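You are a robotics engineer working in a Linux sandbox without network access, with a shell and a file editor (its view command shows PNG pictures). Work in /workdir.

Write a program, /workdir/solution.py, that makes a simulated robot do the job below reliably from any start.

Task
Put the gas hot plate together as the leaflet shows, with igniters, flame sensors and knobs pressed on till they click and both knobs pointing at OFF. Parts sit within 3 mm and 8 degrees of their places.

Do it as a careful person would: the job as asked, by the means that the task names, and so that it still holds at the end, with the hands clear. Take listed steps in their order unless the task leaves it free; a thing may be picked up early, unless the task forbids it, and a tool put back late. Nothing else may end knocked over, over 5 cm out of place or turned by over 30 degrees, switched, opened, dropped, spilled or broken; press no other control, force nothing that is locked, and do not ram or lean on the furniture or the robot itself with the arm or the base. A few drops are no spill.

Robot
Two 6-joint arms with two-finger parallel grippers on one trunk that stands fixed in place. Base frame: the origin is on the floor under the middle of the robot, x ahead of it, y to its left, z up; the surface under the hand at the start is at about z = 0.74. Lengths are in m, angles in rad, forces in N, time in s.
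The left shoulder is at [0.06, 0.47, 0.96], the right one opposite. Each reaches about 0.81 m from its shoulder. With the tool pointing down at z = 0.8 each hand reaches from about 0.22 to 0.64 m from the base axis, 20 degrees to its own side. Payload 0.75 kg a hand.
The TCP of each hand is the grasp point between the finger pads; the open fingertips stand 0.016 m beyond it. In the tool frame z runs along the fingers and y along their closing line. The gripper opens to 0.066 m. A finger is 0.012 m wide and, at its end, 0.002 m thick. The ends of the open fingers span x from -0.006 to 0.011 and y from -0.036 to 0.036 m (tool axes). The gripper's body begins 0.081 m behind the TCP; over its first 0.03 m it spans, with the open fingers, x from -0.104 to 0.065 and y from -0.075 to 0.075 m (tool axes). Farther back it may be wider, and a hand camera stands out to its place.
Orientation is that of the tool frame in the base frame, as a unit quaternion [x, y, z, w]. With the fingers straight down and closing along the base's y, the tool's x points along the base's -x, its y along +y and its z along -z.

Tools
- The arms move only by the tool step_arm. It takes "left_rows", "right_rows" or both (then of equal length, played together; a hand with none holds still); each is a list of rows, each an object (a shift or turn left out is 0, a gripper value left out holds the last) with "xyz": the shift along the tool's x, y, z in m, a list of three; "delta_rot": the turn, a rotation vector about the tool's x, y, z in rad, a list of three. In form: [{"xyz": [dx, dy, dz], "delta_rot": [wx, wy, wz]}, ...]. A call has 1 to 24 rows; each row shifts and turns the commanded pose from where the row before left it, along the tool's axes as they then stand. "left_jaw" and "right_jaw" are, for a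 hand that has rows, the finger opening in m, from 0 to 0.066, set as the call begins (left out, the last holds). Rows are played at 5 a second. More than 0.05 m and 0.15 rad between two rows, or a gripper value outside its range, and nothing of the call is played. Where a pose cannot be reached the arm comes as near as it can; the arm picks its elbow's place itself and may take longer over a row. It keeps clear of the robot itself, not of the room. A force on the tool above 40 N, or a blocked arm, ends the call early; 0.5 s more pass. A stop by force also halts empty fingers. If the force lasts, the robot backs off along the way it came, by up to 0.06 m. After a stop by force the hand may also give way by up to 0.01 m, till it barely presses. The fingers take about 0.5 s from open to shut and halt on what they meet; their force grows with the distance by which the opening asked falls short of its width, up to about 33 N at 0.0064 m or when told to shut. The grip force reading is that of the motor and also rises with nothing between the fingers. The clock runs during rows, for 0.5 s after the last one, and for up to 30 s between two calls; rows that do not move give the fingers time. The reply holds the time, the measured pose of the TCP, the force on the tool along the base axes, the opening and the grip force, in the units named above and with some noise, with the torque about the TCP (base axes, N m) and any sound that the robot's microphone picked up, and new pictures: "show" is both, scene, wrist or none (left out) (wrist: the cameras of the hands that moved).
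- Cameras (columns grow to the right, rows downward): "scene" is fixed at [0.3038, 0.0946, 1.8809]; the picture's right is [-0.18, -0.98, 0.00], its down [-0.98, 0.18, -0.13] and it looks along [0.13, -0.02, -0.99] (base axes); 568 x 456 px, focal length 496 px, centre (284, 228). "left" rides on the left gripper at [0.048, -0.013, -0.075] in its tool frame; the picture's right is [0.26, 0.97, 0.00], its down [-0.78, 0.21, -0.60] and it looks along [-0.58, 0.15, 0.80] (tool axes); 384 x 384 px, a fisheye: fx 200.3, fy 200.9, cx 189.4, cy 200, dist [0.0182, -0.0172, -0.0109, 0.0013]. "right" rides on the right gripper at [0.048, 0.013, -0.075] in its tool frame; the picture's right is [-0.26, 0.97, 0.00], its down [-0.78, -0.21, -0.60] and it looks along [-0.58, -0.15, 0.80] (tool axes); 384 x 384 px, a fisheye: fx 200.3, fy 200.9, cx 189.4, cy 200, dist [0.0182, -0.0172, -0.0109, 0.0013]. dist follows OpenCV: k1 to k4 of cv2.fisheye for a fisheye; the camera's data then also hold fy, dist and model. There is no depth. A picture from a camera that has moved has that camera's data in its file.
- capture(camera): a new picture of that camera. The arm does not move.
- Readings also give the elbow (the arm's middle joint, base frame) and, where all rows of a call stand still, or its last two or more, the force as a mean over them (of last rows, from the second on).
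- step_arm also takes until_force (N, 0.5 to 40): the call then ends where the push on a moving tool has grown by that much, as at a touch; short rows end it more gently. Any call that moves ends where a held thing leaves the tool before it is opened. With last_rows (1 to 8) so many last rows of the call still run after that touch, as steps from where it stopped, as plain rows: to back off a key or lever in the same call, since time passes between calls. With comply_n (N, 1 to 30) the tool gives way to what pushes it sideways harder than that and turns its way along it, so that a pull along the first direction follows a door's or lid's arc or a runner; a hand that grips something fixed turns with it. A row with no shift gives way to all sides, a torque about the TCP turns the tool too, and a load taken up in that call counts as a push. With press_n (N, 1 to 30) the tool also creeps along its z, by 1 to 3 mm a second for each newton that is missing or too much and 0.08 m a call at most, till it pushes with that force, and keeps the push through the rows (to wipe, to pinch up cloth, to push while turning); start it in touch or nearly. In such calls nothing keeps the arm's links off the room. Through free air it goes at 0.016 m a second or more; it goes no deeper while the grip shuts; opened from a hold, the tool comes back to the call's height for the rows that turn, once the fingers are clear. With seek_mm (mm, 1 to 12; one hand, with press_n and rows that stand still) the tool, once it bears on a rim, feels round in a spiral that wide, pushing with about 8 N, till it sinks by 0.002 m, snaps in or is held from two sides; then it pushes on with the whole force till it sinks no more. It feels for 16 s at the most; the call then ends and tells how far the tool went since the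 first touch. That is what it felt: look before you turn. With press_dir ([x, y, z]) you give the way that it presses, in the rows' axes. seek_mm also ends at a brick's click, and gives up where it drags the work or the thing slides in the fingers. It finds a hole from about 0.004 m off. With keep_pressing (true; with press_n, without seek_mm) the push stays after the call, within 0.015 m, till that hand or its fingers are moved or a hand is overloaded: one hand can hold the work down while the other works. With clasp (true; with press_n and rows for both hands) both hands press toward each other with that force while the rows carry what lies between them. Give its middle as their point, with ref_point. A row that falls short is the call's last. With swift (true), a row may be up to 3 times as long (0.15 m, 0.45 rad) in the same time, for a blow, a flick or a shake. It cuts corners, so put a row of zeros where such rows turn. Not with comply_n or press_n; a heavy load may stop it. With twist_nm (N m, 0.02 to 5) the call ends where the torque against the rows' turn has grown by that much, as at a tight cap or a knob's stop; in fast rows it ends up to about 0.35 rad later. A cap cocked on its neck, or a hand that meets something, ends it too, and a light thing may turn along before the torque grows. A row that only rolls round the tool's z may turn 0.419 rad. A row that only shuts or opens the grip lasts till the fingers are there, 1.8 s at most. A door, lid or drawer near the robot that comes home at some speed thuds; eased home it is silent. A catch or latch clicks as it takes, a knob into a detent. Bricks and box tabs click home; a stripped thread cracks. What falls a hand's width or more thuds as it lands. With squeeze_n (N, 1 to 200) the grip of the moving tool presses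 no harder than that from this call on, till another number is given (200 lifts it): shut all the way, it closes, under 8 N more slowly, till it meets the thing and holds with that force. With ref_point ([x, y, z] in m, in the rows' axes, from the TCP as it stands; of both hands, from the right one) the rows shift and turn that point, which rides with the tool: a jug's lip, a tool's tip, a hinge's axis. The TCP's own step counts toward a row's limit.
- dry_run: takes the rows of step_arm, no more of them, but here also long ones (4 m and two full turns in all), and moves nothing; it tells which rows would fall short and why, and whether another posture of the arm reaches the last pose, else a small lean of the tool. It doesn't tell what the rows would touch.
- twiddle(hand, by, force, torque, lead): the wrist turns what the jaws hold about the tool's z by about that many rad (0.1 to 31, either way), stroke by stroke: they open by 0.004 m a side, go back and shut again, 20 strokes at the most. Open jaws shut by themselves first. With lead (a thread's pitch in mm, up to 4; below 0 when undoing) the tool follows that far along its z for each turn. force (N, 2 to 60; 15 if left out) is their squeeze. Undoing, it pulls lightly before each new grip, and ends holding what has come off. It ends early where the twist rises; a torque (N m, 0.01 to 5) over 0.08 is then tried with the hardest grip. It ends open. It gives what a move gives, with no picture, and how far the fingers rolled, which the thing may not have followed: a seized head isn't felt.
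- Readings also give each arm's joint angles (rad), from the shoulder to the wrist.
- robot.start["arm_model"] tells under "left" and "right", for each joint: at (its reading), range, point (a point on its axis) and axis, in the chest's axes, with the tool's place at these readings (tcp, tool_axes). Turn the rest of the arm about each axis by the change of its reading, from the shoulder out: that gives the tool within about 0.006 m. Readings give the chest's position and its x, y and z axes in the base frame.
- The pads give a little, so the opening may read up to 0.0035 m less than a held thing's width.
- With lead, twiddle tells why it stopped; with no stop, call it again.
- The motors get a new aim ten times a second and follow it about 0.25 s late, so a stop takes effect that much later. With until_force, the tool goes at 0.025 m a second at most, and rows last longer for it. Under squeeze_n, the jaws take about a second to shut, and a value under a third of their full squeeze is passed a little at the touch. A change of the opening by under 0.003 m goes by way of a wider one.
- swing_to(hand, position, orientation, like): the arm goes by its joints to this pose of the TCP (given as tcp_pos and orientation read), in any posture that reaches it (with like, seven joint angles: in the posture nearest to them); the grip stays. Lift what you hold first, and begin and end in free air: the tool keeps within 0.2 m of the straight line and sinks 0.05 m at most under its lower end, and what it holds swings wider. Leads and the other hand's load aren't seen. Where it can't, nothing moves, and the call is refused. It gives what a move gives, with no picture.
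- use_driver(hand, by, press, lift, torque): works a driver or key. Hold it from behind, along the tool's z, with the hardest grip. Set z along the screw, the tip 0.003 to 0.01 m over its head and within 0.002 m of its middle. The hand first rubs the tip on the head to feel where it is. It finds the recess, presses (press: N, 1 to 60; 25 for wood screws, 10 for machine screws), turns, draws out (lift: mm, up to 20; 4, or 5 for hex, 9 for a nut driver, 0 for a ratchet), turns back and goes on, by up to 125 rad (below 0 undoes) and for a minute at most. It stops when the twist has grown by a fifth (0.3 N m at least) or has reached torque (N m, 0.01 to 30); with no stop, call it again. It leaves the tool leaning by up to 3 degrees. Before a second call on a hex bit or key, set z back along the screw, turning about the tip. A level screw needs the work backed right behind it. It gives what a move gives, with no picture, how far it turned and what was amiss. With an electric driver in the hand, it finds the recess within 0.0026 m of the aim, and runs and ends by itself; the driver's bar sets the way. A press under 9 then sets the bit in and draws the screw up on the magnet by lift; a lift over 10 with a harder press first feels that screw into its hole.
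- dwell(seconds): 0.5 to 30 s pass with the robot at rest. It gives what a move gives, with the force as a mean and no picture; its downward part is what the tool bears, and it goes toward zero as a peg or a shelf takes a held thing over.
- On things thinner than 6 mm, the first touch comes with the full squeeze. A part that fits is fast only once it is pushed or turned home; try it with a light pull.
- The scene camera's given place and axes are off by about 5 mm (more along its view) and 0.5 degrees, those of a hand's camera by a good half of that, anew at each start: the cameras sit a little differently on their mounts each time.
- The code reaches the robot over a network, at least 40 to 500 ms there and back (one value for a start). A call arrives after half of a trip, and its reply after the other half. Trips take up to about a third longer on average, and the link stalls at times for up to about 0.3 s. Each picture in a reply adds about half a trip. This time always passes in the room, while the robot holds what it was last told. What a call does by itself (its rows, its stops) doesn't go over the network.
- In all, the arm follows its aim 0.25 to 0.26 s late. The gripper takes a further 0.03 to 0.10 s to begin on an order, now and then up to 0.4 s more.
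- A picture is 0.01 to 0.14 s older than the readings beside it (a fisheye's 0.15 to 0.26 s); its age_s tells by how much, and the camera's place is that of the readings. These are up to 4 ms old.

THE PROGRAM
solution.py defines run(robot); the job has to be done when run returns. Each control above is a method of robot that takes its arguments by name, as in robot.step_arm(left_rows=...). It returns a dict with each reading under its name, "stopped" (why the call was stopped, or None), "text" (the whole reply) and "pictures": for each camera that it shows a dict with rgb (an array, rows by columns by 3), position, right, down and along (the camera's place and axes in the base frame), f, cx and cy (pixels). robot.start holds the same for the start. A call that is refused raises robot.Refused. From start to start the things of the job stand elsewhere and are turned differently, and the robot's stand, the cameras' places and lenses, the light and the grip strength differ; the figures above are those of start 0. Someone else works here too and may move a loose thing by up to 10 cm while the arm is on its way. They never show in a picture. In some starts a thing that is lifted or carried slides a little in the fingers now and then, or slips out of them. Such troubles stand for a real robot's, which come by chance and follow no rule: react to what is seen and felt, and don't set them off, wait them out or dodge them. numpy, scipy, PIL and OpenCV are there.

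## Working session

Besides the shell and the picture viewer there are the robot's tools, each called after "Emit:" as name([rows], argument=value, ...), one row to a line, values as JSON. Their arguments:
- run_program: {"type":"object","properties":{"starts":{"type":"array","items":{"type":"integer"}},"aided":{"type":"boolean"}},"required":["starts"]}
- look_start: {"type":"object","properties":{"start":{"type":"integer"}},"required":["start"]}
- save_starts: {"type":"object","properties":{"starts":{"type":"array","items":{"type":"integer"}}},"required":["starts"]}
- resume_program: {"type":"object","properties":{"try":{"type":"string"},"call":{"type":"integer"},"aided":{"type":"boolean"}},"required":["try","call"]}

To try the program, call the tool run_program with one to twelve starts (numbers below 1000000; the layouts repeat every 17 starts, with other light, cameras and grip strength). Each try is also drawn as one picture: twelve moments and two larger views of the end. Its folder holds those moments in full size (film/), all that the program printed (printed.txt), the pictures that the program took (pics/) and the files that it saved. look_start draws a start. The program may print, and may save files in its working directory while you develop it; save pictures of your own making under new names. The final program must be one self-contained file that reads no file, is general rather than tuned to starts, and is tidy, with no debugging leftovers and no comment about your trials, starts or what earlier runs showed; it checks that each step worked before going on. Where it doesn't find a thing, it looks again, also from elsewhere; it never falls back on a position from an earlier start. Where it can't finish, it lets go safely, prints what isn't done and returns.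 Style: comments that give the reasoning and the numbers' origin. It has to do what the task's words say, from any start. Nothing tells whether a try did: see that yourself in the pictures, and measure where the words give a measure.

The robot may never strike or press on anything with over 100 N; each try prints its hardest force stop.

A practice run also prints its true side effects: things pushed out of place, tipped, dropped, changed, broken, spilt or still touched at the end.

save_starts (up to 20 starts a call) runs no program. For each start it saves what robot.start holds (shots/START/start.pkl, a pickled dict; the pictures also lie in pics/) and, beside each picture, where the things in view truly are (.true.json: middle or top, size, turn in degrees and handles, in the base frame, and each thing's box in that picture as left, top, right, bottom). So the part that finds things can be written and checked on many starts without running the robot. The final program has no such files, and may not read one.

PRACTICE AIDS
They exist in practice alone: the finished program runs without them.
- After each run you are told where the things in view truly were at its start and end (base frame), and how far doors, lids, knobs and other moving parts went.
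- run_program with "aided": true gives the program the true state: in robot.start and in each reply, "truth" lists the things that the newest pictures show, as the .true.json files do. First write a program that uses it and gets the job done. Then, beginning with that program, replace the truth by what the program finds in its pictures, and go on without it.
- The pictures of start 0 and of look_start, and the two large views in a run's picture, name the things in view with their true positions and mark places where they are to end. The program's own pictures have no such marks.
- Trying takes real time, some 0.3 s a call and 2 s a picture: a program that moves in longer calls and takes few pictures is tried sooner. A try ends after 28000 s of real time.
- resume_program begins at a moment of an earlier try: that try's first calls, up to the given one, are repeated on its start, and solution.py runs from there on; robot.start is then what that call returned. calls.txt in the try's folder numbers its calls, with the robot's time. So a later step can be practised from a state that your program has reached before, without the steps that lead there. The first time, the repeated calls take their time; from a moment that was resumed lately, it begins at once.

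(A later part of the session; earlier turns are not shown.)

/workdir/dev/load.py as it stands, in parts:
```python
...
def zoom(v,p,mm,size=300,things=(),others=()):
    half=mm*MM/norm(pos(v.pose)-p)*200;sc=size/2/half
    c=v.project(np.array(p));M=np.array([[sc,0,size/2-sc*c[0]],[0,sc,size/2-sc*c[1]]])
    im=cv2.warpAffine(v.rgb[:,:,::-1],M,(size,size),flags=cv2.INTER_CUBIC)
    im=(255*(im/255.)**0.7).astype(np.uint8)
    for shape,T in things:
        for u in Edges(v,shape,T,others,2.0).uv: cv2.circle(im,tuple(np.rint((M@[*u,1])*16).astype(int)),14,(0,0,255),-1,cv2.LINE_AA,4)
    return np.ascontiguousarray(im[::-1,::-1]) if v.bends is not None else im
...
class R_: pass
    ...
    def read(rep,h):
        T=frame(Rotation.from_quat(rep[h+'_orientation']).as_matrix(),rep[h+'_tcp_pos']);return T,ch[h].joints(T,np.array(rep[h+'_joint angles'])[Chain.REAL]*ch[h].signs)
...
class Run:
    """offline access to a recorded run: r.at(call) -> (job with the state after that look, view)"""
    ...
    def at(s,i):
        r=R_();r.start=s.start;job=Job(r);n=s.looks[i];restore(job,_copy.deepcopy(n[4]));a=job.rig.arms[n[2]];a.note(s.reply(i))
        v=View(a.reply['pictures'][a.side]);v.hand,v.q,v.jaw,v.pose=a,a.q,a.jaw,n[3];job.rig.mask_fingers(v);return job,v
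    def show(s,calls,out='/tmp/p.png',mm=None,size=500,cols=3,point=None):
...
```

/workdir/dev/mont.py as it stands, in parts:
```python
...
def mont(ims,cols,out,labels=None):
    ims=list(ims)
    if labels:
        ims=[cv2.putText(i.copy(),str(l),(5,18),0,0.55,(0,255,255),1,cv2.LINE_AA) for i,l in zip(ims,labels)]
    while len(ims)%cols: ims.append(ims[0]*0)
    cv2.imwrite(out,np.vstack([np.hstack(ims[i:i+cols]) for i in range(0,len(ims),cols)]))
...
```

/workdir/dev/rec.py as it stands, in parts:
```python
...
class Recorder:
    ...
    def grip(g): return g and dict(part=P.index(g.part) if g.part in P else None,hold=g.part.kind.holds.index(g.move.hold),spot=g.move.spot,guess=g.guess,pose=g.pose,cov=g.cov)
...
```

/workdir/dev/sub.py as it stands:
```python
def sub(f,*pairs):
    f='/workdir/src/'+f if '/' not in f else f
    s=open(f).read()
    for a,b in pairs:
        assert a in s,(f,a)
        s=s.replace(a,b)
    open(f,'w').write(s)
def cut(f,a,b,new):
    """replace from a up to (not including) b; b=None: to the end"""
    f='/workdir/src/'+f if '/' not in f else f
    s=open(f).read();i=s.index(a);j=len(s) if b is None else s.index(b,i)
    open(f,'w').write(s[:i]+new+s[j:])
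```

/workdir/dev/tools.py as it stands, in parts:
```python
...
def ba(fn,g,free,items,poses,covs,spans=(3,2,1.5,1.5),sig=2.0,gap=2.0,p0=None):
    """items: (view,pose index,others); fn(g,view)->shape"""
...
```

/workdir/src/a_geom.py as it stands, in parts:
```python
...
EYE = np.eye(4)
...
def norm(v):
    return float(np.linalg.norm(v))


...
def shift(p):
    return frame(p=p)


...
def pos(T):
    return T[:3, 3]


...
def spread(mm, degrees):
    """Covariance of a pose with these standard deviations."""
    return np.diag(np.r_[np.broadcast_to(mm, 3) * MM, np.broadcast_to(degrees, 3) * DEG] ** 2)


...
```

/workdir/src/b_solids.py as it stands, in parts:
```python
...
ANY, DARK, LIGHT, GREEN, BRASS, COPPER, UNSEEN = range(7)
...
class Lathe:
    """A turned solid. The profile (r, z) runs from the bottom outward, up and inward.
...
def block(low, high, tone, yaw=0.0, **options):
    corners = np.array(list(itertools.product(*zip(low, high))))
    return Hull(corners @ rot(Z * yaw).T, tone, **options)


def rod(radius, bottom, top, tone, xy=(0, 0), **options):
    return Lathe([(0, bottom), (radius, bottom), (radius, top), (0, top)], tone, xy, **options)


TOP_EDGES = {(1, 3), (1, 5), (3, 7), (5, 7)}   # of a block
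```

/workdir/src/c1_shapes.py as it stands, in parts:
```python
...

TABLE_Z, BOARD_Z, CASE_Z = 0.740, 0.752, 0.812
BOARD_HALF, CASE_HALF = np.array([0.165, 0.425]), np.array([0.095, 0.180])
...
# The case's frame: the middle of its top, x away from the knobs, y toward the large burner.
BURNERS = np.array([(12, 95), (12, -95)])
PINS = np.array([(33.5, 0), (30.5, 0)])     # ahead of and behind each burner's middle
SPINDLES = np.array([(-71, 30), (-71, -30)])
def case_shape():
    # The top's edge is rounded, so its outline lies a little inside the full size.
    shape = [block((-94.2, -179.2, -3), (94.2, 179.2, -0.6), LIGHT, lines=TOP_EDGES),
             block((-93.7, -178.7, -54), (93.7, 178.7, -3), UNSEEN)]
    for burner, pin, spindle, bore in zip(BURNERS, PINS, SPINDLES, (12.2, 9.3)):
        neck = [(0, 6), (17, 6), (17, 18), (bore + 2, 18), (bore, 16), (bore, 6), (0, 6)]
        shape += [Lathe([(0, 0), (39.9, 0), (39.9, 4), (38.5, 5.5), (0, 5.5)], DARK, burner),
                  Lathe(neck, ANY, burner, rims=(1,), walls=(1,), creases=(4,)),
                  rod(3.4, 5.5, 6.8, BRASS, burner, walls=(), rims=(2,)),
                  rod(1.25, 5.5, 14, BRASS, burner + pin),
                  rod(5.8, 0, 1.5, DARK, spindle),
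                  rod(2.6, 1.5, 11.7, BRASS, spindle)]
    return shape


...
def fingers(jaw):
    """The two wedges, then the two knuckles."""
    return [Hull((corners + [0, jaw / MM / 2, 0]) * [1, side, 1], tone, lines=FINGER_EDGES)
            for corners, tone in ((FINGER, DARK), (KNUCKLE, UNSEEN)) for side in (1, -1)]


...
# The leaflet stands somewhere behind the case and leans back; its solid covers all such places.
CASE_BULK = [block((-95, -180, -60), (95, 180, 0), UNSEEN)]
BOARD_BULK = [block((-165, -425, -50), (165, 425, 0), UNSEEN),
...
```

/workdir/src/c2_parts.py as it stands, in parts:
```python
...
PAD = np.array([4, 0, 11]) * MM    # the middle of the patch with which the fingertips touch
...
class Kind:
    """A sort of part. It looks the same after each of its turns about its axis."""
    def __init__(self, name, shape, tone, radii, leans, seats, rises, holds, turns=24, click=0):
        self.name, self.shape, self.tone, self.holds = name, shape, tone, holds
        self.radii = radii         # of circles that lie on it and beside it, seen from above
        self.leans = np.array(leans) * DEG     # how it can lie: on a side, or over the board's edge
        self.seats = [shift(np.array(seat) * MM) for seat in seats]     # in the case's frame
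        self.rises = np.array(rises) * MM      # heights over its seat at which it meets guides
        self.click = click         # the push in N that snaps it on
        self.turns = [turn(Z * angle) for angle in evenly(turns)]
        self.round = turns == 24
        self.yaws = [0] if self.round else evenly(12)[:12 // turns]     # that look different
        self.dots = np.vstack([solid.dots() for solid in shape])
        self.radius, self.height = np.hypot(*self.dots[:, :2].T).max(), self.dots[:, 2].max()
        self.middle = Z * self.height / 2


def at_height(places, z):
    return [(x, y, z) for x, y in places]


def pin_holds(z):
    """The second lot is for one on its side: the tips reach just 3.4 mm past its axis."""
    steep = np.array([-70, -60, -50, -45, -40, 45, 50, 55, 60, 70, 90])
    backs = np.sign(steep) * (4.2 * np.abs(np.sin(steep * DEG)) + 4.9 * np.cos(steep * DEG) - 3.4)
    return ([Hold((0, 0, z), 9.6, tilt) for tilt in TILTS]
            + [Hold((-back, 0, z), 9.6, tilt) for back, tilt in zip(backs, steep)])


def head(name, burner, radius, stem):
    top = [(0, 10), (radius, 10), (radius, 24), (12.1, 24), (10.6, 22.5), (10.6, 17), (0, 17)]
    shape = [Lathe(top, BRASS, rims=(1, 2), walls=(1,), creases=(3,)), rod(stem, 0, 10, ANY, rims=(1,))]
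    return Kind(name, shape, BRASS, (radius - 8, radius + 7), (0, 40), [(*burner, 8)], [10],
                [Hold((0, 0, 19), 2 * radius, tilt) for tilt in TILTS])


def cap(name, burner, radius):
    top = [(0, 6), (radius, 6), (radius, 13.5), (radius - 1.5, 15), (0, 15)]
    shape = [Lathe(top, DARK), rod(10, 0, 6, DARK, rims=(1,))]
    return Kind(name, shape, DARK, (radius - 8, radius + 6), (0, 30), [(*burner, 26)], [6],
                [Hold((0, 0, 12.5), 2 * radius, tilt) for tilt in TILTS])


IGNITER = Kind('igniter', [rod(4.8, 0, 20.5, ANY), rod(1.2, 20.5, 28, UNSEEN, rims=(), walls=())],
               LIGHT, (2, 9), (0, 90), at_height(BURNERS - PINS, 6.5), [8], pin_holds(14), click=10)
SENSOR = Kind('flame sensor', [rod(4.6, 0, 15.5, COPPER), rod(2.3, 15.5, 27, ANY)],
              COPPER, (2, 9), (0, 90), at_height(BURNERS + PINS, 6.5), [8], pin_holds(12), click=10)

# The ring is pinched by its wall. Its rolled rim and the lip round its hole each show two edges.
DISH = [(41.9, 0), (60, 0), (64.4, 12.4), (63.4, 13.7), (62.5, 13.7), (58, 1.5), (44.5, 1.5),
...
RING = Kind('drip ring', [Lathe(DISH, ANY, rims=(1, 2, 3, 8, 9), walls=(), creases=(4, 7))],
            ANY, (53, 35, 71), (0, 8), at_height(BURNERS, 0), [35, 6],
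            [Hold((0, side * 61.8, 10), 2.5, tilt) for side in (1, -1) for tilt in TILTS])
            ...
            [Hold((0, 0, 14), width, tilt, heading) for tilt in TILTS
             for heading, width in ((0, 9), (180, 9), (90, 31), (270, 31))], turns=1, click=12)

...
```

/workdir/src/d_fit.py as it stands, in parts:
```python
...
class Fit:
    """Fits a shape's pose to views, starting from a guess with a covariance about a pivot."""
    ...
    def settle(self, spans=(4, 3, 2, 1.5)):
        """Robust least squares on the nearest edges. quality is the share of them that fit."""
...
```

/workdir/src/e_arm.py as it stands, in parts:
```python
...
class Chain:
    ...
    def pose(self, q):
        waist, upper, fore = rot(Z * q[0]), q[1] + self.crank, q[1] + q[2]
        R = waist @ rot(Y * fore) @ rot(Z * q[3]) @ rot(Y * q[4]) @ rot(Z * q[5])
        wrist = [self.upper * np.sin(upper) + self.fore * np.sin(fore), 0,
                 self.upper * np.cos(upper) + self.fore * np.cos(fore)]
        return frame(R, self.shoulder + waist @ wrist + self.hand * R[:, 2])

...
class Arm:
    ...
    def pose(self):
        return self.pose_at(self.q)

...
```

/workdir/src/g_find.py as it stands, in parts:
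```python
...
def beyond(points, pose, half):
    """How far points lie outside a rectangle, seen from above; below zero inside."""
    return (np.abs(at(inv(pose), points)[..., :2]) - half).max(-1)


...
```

View /tmp/p.png

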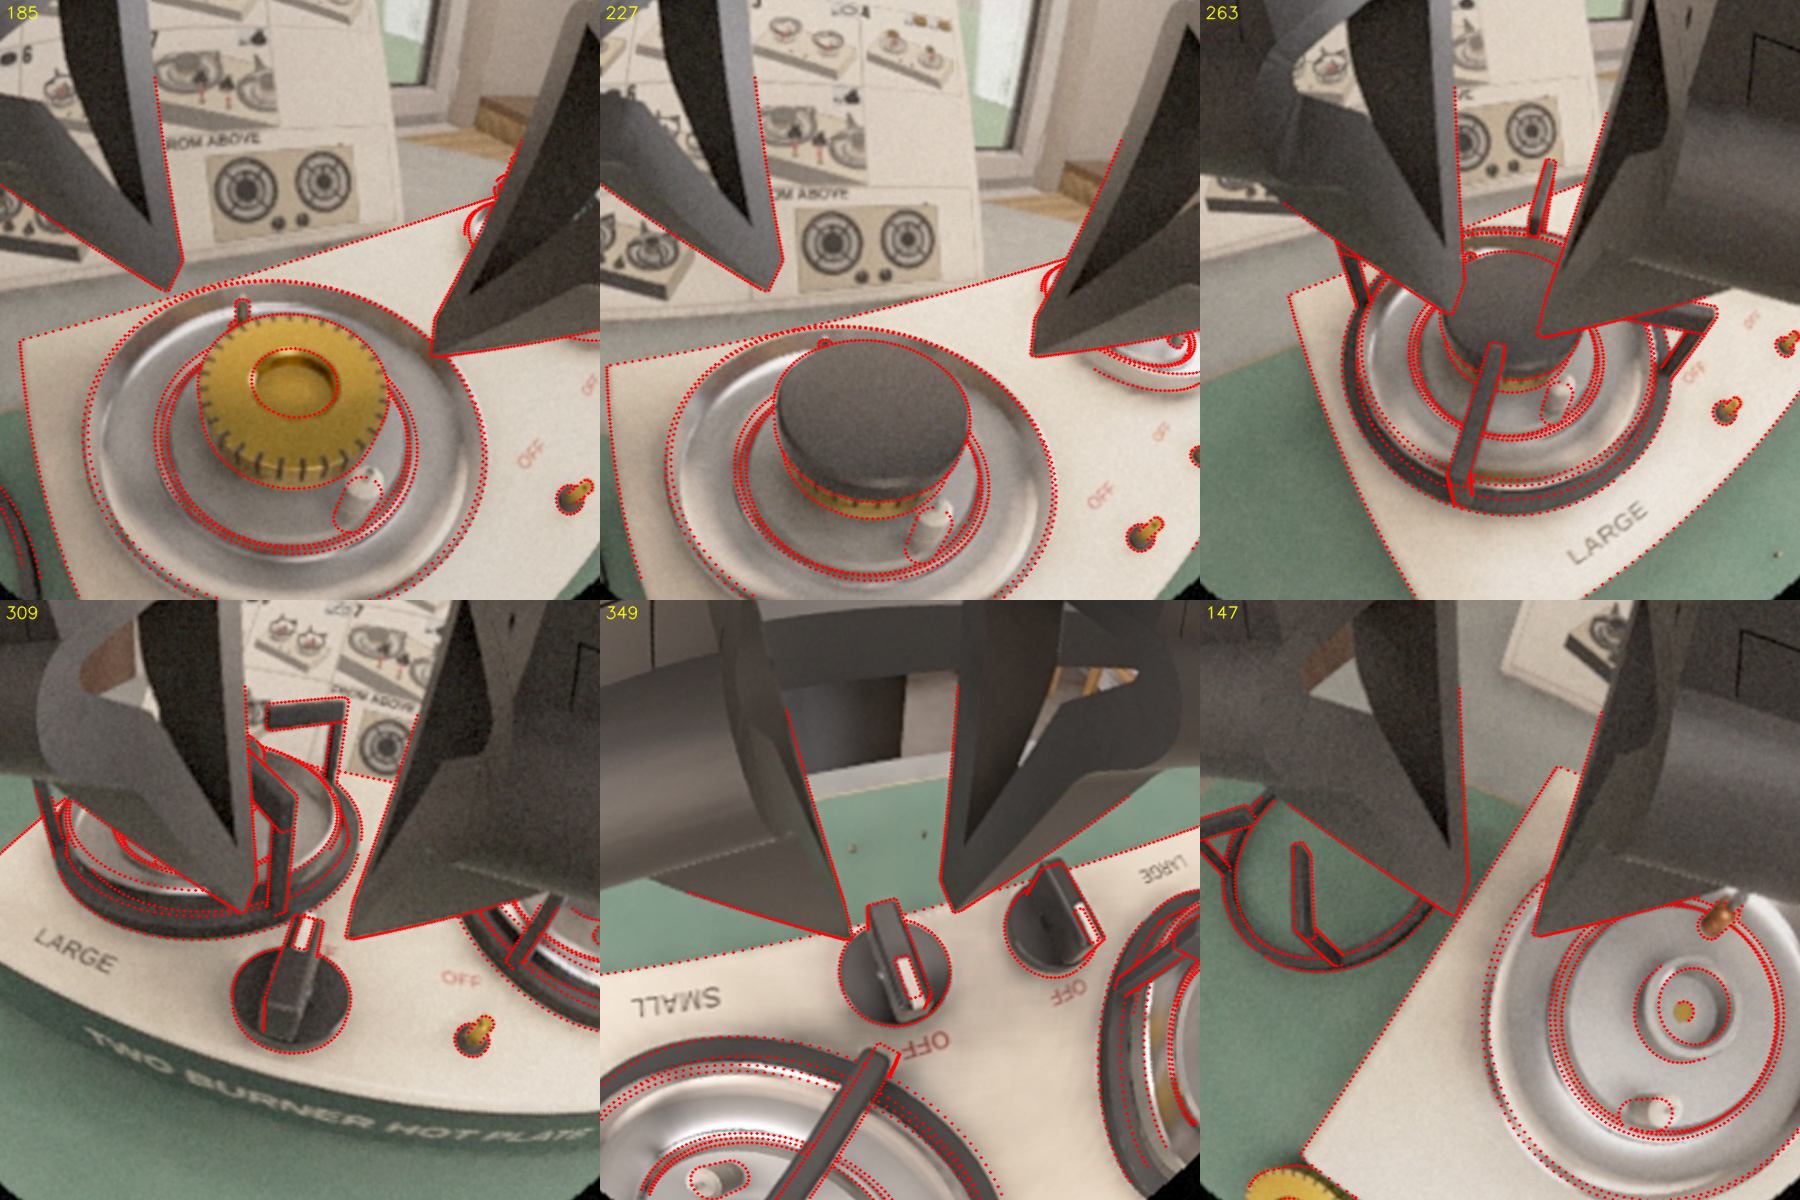

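```bash
cd /workdir; cat > /tmp/a.py <<'E'
exec(open('dev/load.py').read())
def case(g,v=None):
    G=R_();G.__dict__=g
    shape=[block((-G.hx,-G.hy,-4),(G.hx,G.hy,G.zt),LIGHT,lines=TOP_EDGES),block((-93.7,-178.7,-54),(93.7,178.7,-4),UNSEEN)]
    for s,pin,fp,bore in((1,G.p1,G.f1,G.b1),(-1,G.p2,G.f2,G.b2)):
        b=np.array([G.bx,95*s]);sp=np.array([G.sx,G.sy*s])
        neck=[(0,G.bz),(G.nr,G.bz),(G.nr,G.nz),(bore,G.nz),(bore-1.5,G.nz-1.5),(bore-1.5,G.bz),(0,G.bz)]
        shape+=[Lathe([(0,0),(G.br,0),(G.br,G.bz-1.5),(G.br-1.4,G.bz),(0,G.bz)],DARK,b),Lathe(neck,ANY,b,rims=(1,),walls=(1,),creases=(3,)),
            rod(3.4,G.bz,G.jz,BRASS,b,walls=(),rims=(2,)),rod(1.25,G.bz,G.pz,BRASS,b+[pin,0]),rod(1.25,G.bz,G.fz,ANY,b-[fp,0]),rod(5.8,0,G.wz,DARK,sp),rod(2.6,G.wz,G.sz,BRASS,sp)]
    return shape
g=dict(hx=94.2,hy=179.2,zt=-1,p1=33.5,p2=30.5,f1=33.5,f2=30.5,b1=13.7,b2=10.8,bx=12,sx=-71,sy=30,bz=5,nr=17,nz=16.5,br=39.9,jz=6.3,pz=13.5,fz=13,wz=1,sz=11.2)
items=[];poses=[]
for run in ('016_start2','016_start5'):
    r=Run(run)
    for i in sorted(r.looks):
        job,v=r.at(i);C=job.rig.case
        if any(p.seat is not None and p.kind is RING for p in job.bench.parts) or (v.hand.grip and v.hand.grip.part.kind is RING): break
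        if beyond(pos(v.hand.pose),C,CASE_HALF)>0.05 or not v.hand.pose[2,3]>.83: continue
        items.append((v,len(poses),[(p.kind.shape,p.pose) for p in job.bench.parts if norm(p.middle-pos(C))<.2]));poses.append(shift(Z*.0005)@C)
print(len(items))
g,P=ba(case,g,[k for k in g if k not in('hy',)],items[::2],poses,spread(1.5,.4),spans=(3,2,1.5,1.5),sig=1,gap=3)
ims=[zoom(v,at(v.hand.pose,PAD)-Z*.015,45,500,[(case(g),P[k])],o) for v,k,o in items[::2][3::5][:8]];mont(ims,4,'/tmp/p.png')
E
time python3 /tmp/a.py
```

```text
58
span 3 rms 0.4 n 6338
span 2 rms 0.267 n 6248
span 1.5 rms 0.222 n 5870
span 1.5 rms 0.219 n 5899
hx=94.28(0.04) zt=-1.47(0.05) p1=33.56(0.15) p2=30.33(0.20) f1=33.28(0.31) f2=30.16(0.21) b1=13.87(0.02) b2=11.24(0.02) bx=11.81(0.05) sx=-71.06(0.05) sy=29.80(0.04) bz=4.65(0.06) nr=16.99(0.03) nz=16.79(0.05) br=40.04(0.02) jz=6.64(0.08) pz=13.84(0.12) fz=11.38(0.31) wz=1.46(0.08) sz=11.72(0.08)
real	1m21.336s
user	2m37.678s
sys	0m0.583s
```

View /tmp/p.png

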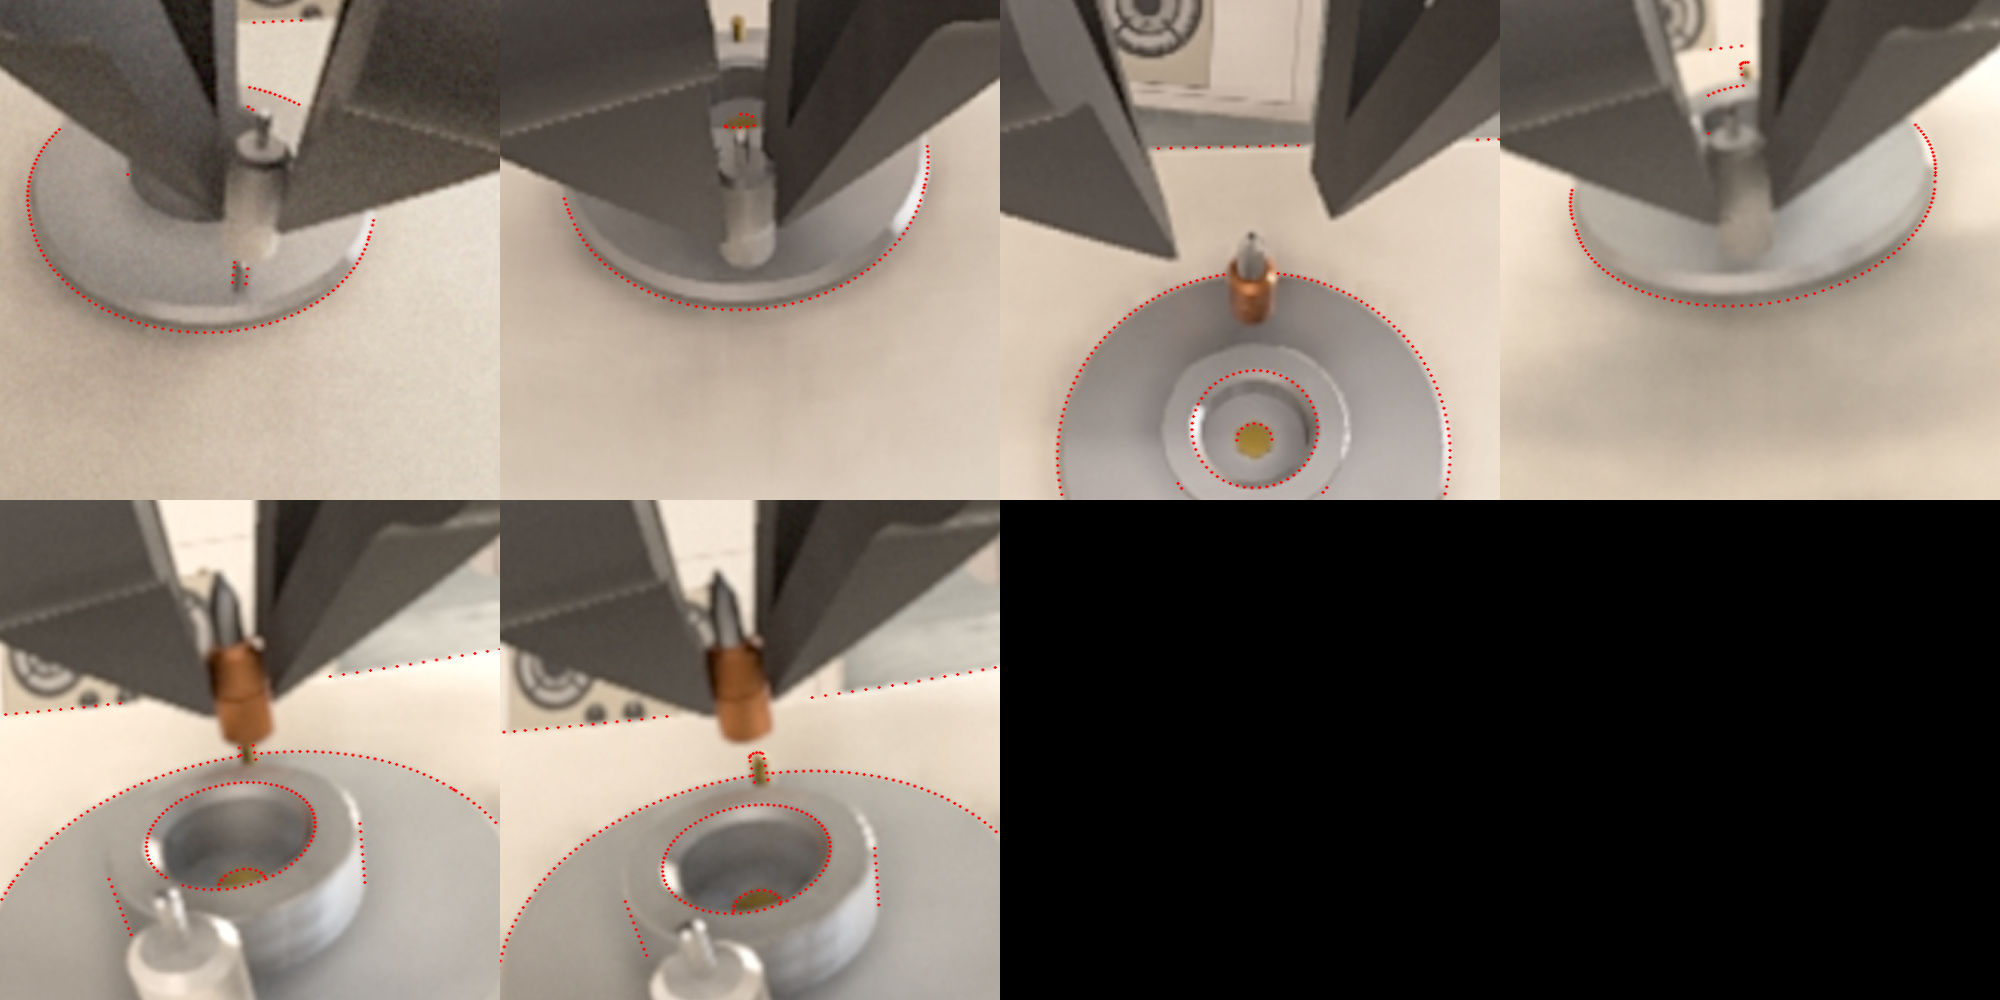

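```bash
cd /workdir; cat > /tmp/e.py <<'E'
exec(open('/workdir/dev/sub.py').read())
sub('src/c1_shapes.py',("0.752, 0.812","0.752, 0.814"),("[(33.5, 0), (30.5, 0)]","[(33.5, 0), (30.3, 0)]"),("[(12, 95), (12, -95)]","[(11.9, 95), (11.9, -95)]"),("block((-95, -180, -60)","block((-95, -180, -62)"))
cut('src/c1_shapes.py',"    shape = [block((-94.2","    return shape",'''    shape = [block((-94.3, -179.2, -4), (94.3, 179.2, -1.4), LIGHT, lines=TOP_EDGES),
             block((-93.7, -178.7, -56), (93.7, 178.7, -4), UNSEEN)]
    for burner, pin, spindle, bore in zip(BURNERS, PINS, SPINDLES, (12.3, 9.6)):
        neck = [(0, 4.8), (17, 4.8), (17, 16.7), (bore + 1.6, 16.7), (bore, 15), (bore, 4.8), (0, 4.8)]
        shape += [Lathe([(0, 0), (40, 0), (40, 3.2), (38.6, 4.7), (0, 4.7)], DARK, burner),
                  Lathe(neck, ANY, burner, rims=(1,), walls=(1,), creases=(3,)),
                  rod(3.4, 4.8, 6.6, BRASS, burner, walls=(), rims=(2,)),
                  rod(1.25, 4.8, 13.8, BRASS, burner + pin),
                  rod(1.25, 4.8, 13, ANY, burner - pin, rims=()),
                  rod(5.8, 0, 1.5, DARK, spindle),
                  rod(2.6, 1.5, 11.7, BRASS, spindle)]
''')
sub('src/c2_parts.py',("[(*burner, 8)], [10]","[(*burner, 6)], [11]"),("[(*burner, 26)], [6]","[(*burner, 23.5)], [7]"),("BURNERS - PINS, 6.5), [8]","BURNERS - PINS, 5), [9]"),("BURNERS + PINS, 6.5), [8]","BURNERS + PINS, 6), [8]"))
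E
python3 /tmp/e.py; grep -oh '"name": "\(white\|copper\|burner knob\)[^}]*' shots/2/pics/*scene.true.json | cut -c1-140| sed -n '1,3p'; cat > /tmp/a.py <<'E'
exec(open('dev/load.py').read())
def ign(g,v=None):
    G=R_();G.__dict__=g
    return [Lathe([(0,0),(G.r,0),(G.r,G.h-1),(G.r2,G.h),(0,G.h)],ANY,creases=(3,),walls=(1,)),rod(G.re,G.h,G.he,ANY,rims=(2,))]
def sen(g,v=None):
    G=R_();G.__dict__=g
    return [rod(G.r,0,G.h,COPPER),Lathe([(0,G.h),(G.re,G.h),(G.re,G.z1),(G.rt,G.he),(0,G.he)],ANY,rims=(3,))]
runs=[Run(x) for x in('016_start2','016_start5','013')];ims=[]
for kind,fn,g in((IGNITER,ign,dict(r=4.8,h=20.8,r2=4,re=1,he=27.8)),(SENSOR,sen,dict(r=4.6,h=15.5,re=2.3,z1=23,rt=.8,he=27.5))):
    items=[];poses=[];covs=[]
    for r in runs:
        had=False
        for i in sorted(r.looks):
            job,v=r.at(i);G=v.hand.grip;v.clear=v.lens
            if G and G.part.kind is kind:
                if not had: poses.append(G.guess);covs.append(spread(.7,1));had=True
                S=min(kind.seats,key=lambda s:norm(pos(job.rig.case@s)-pos(G.part.pose)))
                if norm(pos(job.rig.case@S)-pos(G.part.pose))>.02: v.pose=v.hand.mount;items.append((v,len(poses)-1,[(fingers(v.jaw),EYE)]))
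            else:
                had=False
                for p in job.bench.parts:
                    if p.kind is kind and p.seat is None and not G and norm(p.middle-pos(v.hand.pose))<.04 and p.pose[2,3]<.78:
                        poses.append(shift([*pos(p.pose)[:2],BOARD_Z]));covs.append(spread((1,1,.5),.1));items.append((v,len(poses)-1,[(fingers(v.jaw),v.hand.pose)]))
    g,P=ba(fn,g,list(g),items,poses,covs,spans=(3,2,1.5,1.5),sig=.7,gap=1.5)
    print(len(items),np.array([[Fit([v],s,P[k],spread(.01,.01),o).settle((1.5,)).quality for v,k,o in items] for s in (kind.shape,fn(g))]).mean(1))
    ims+=[zoom(v,at(P[k],kind.middle),18,280,[(fn(g),P[k])],o) for v,k,o in items[::3][:6]]
mont(ims,6,'/tmp/p.png')
E
python3 /tmp/a.py | grep -v span
```

```text
"name": "white igniter", "centre": [0.384, 0.024, 0.766], "size": [0.01, 0.01, 0.028], "yaw": 172.0, "tilt": 0, "foot_top_z": [0.752, 0.78],
"name": "copper flame sensor", "centre": [0.421, 0.302, 0.766], "size": [0.01, 0.01, 0.029], "yaw": -62.0, "tilt": 0, "foot_top_z": [0.752, 
"name": "burner knob", "centre": [0.321, 0.358, 0.763], "size": [0.036, 0.036, 0.023], "yaw": -27.0, "tilt": 0, "foot_top_z": [0.752, 0.775]
r=4.69(0.02) h=21.39(0.08) r2=3.71(0.03) re=0.98(0.03) he=27.10(0.13)
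19 [0.78 0.72]
r=4.57(0.02) h=15.70(0.09) re=2.35(0.02) z1=23.81(0.22) rt=1.13(0.08) he=27.51(0.15)
21 [0.65 0.72]
```

View /tmp/p.png

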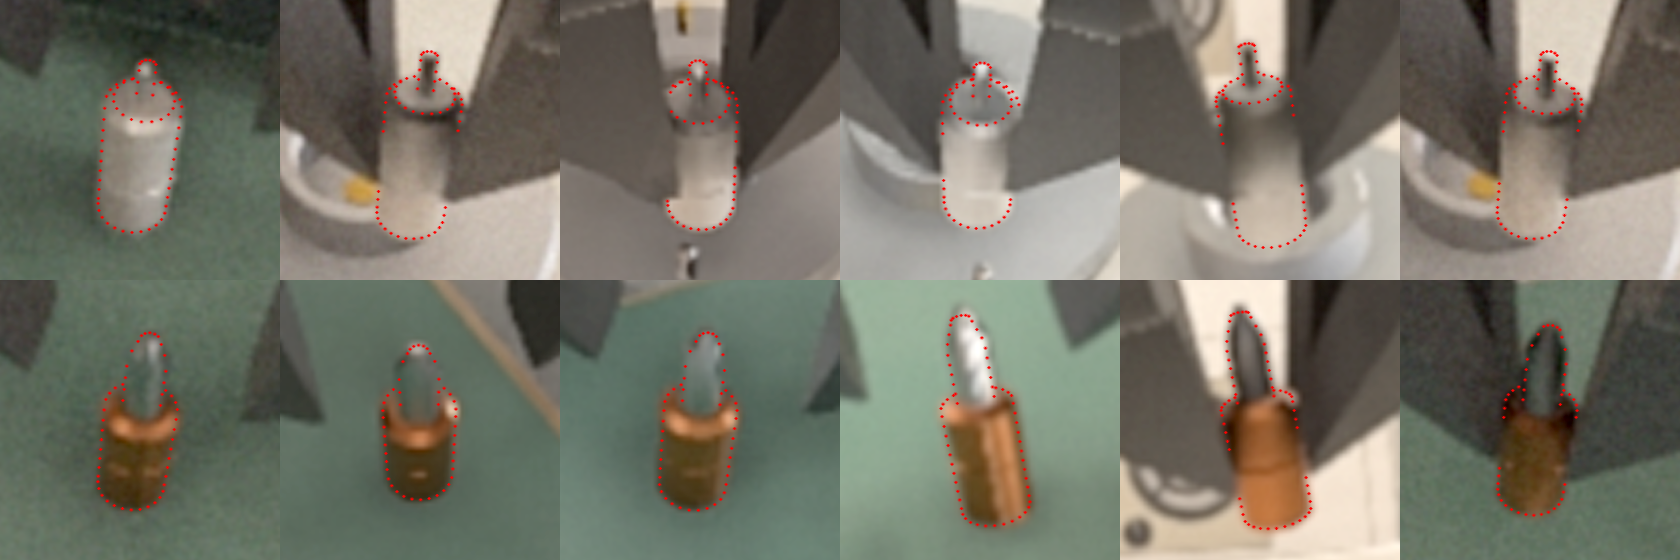

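```bash
cd /workdir; cat > /tmp/e.py <<'E'
exec(open('/workdir/dev/sub.py').read())
cut('src/c2_parts.py',"IGNITER = ","# The ring is",'''CERAMIC = Lathe([(0, 0), (4.7, 0), (4.7, 20.4), (3.7, 21.4), (0, 21.4)], ANY, walls=(1,), creases=(3,))
PROBE = Lathe([(0, 15.7), (2.35, 15.7), (2.35, 23.8), (1, 28), (0, 28)], ANY, rims=(3,))
IGNITER = Kind('igniter', [CERAMIC, rod(1, 21.4, 27.5, ANY, rims=(2,))],
               LIGHT, (2, 9), (0, 90), at_height(BURNERS - PINS, 5), [9], pin_holds(14), click=True)
SENSOR = Kind('flame sensor', [rod(4.6, 0, 15.7, COPPER), PROBE],
              COPPER, (2, 9), (0, 90), at_height(BURNERS + PINS, 6), [8], pin_holds(12), click=True)

''')
sub('src/c2_parts.py',("click=12","click=True"),("click=0","click=False"),("         # the push in N that snaps it on","         # whether it snaps on"))
E
python3 /tmp/e.py; sed -n '/mount drip ring 95/,/mount large/p' runs/016_start2/trace.txt | grep -E "look|press" | tr -s ' ' | cut -c1-120; python3 -c "
exec(open('dev/load.py').read())
Run('016_start2').show([124,125,140,156,157,162],mm=60,size=600,cols=3)"
```

```text
117 look@117 - 0.86 
119 look@119 - 0.90 
124 look@124 - 0.89 grip [ 3. -0. 0.2 0.1 2.8 2.7] n1 q0.72 w2.6
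125 look@125 0.79 0.81 grip [ 1.2 0. -0. -0.1 2.6 4.4] n2 q0.55 w2.6 miss [-0.1 2.5 52.3 0.3 -0.2 -0. ]
130 look@130 0.60 0.75 grip [ 1.6 -0. 0.6 -0.2 1. 3.8] n3 q0.60 w2.6 miss [ 0. 1. 34.6 0.8 -1. 0. ]
135 look@135 0.65 0.80 grip [ 4.3 -0.1 1.9 0.3 0.7 1.3] n4 q0.59 w2.6 miss [-0. 0.3 36.7 -0.2 -0.2 0. ]
140 look@140 0.53 - grip [ 4.9 -0.2 4.6 0.7 -2. 0.2] n1 q0.76 w2.6 miss [-0.2 1.3 2.9 0.9 -2. -0. ]
143 look@143 0.57 - grip [ 5.4 -0.2 4.9 0.8 -2.1 -0.3] n2 q0.67 w2.6 miss [ 0.6 -0. 8.5 -0.2 -0. 0. ]
145 press 2 True [0.8 0.7 0.5] pushed [ 0.3 -0.3 0.2] F [1.2, -0.9, 2.2] [-7.7, 6.7, 0.9]
145 look@145 0.55 - grip [ 5.6 -0.3 4.8 0.8 -2.1 -0.4] n3 q0.56 w2.6 miss [ 0.6 0.7 0.6 0. -0.1 -0. ]
147 look@147 0.60 0.80 
150 look@150 - 0.90 
152 look@152 - 0.88 
156 look@156 0.80 0.92 grip [ 5.4 -0.1 -0.9 -0.1 -6.4 2.6] n1 q0.59 w1.8
157 look@157 0.76 0.70 grip [ 0.5 -0.5 3.4 0.1 -0.2 -0.8] n1 q0.70 w1.8 miss [ 0.4 -2.5 48.6 4.2 5.1 -0. ]
160 look@160 0.70 0.77 grip [-0.2 -0.5 3.1 0.3 -0.2 -1.4] n2 q0.67 w1.8 miss [ 0.2 0.2 38.7 0.2 0.1 -0. ]
162 look@162 - 0.77 grip [-0.2 -0.5 2.9 0.4 -0.2 -1.4] n3 q0.69 w1.8 miss [-0.1 -0. 8.6 -0.5 0.2 -0. ]
164 press 2 True [-0.8 0.1 1.1] pushed [ 0.1 0. -0.1] F [4.5, 4.0, 14.0] [2.3, 0.9, 7.4]
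164 look@164 0.50 - grip [ 0.2 -0.5 2.1 0.8 -0.6 -1.2] n4 q0.70 w1.8 miss [-1.2 -1.1 0.7 -0.6 -0.1 0. ]
166 look@166 0.52 0.63 
```

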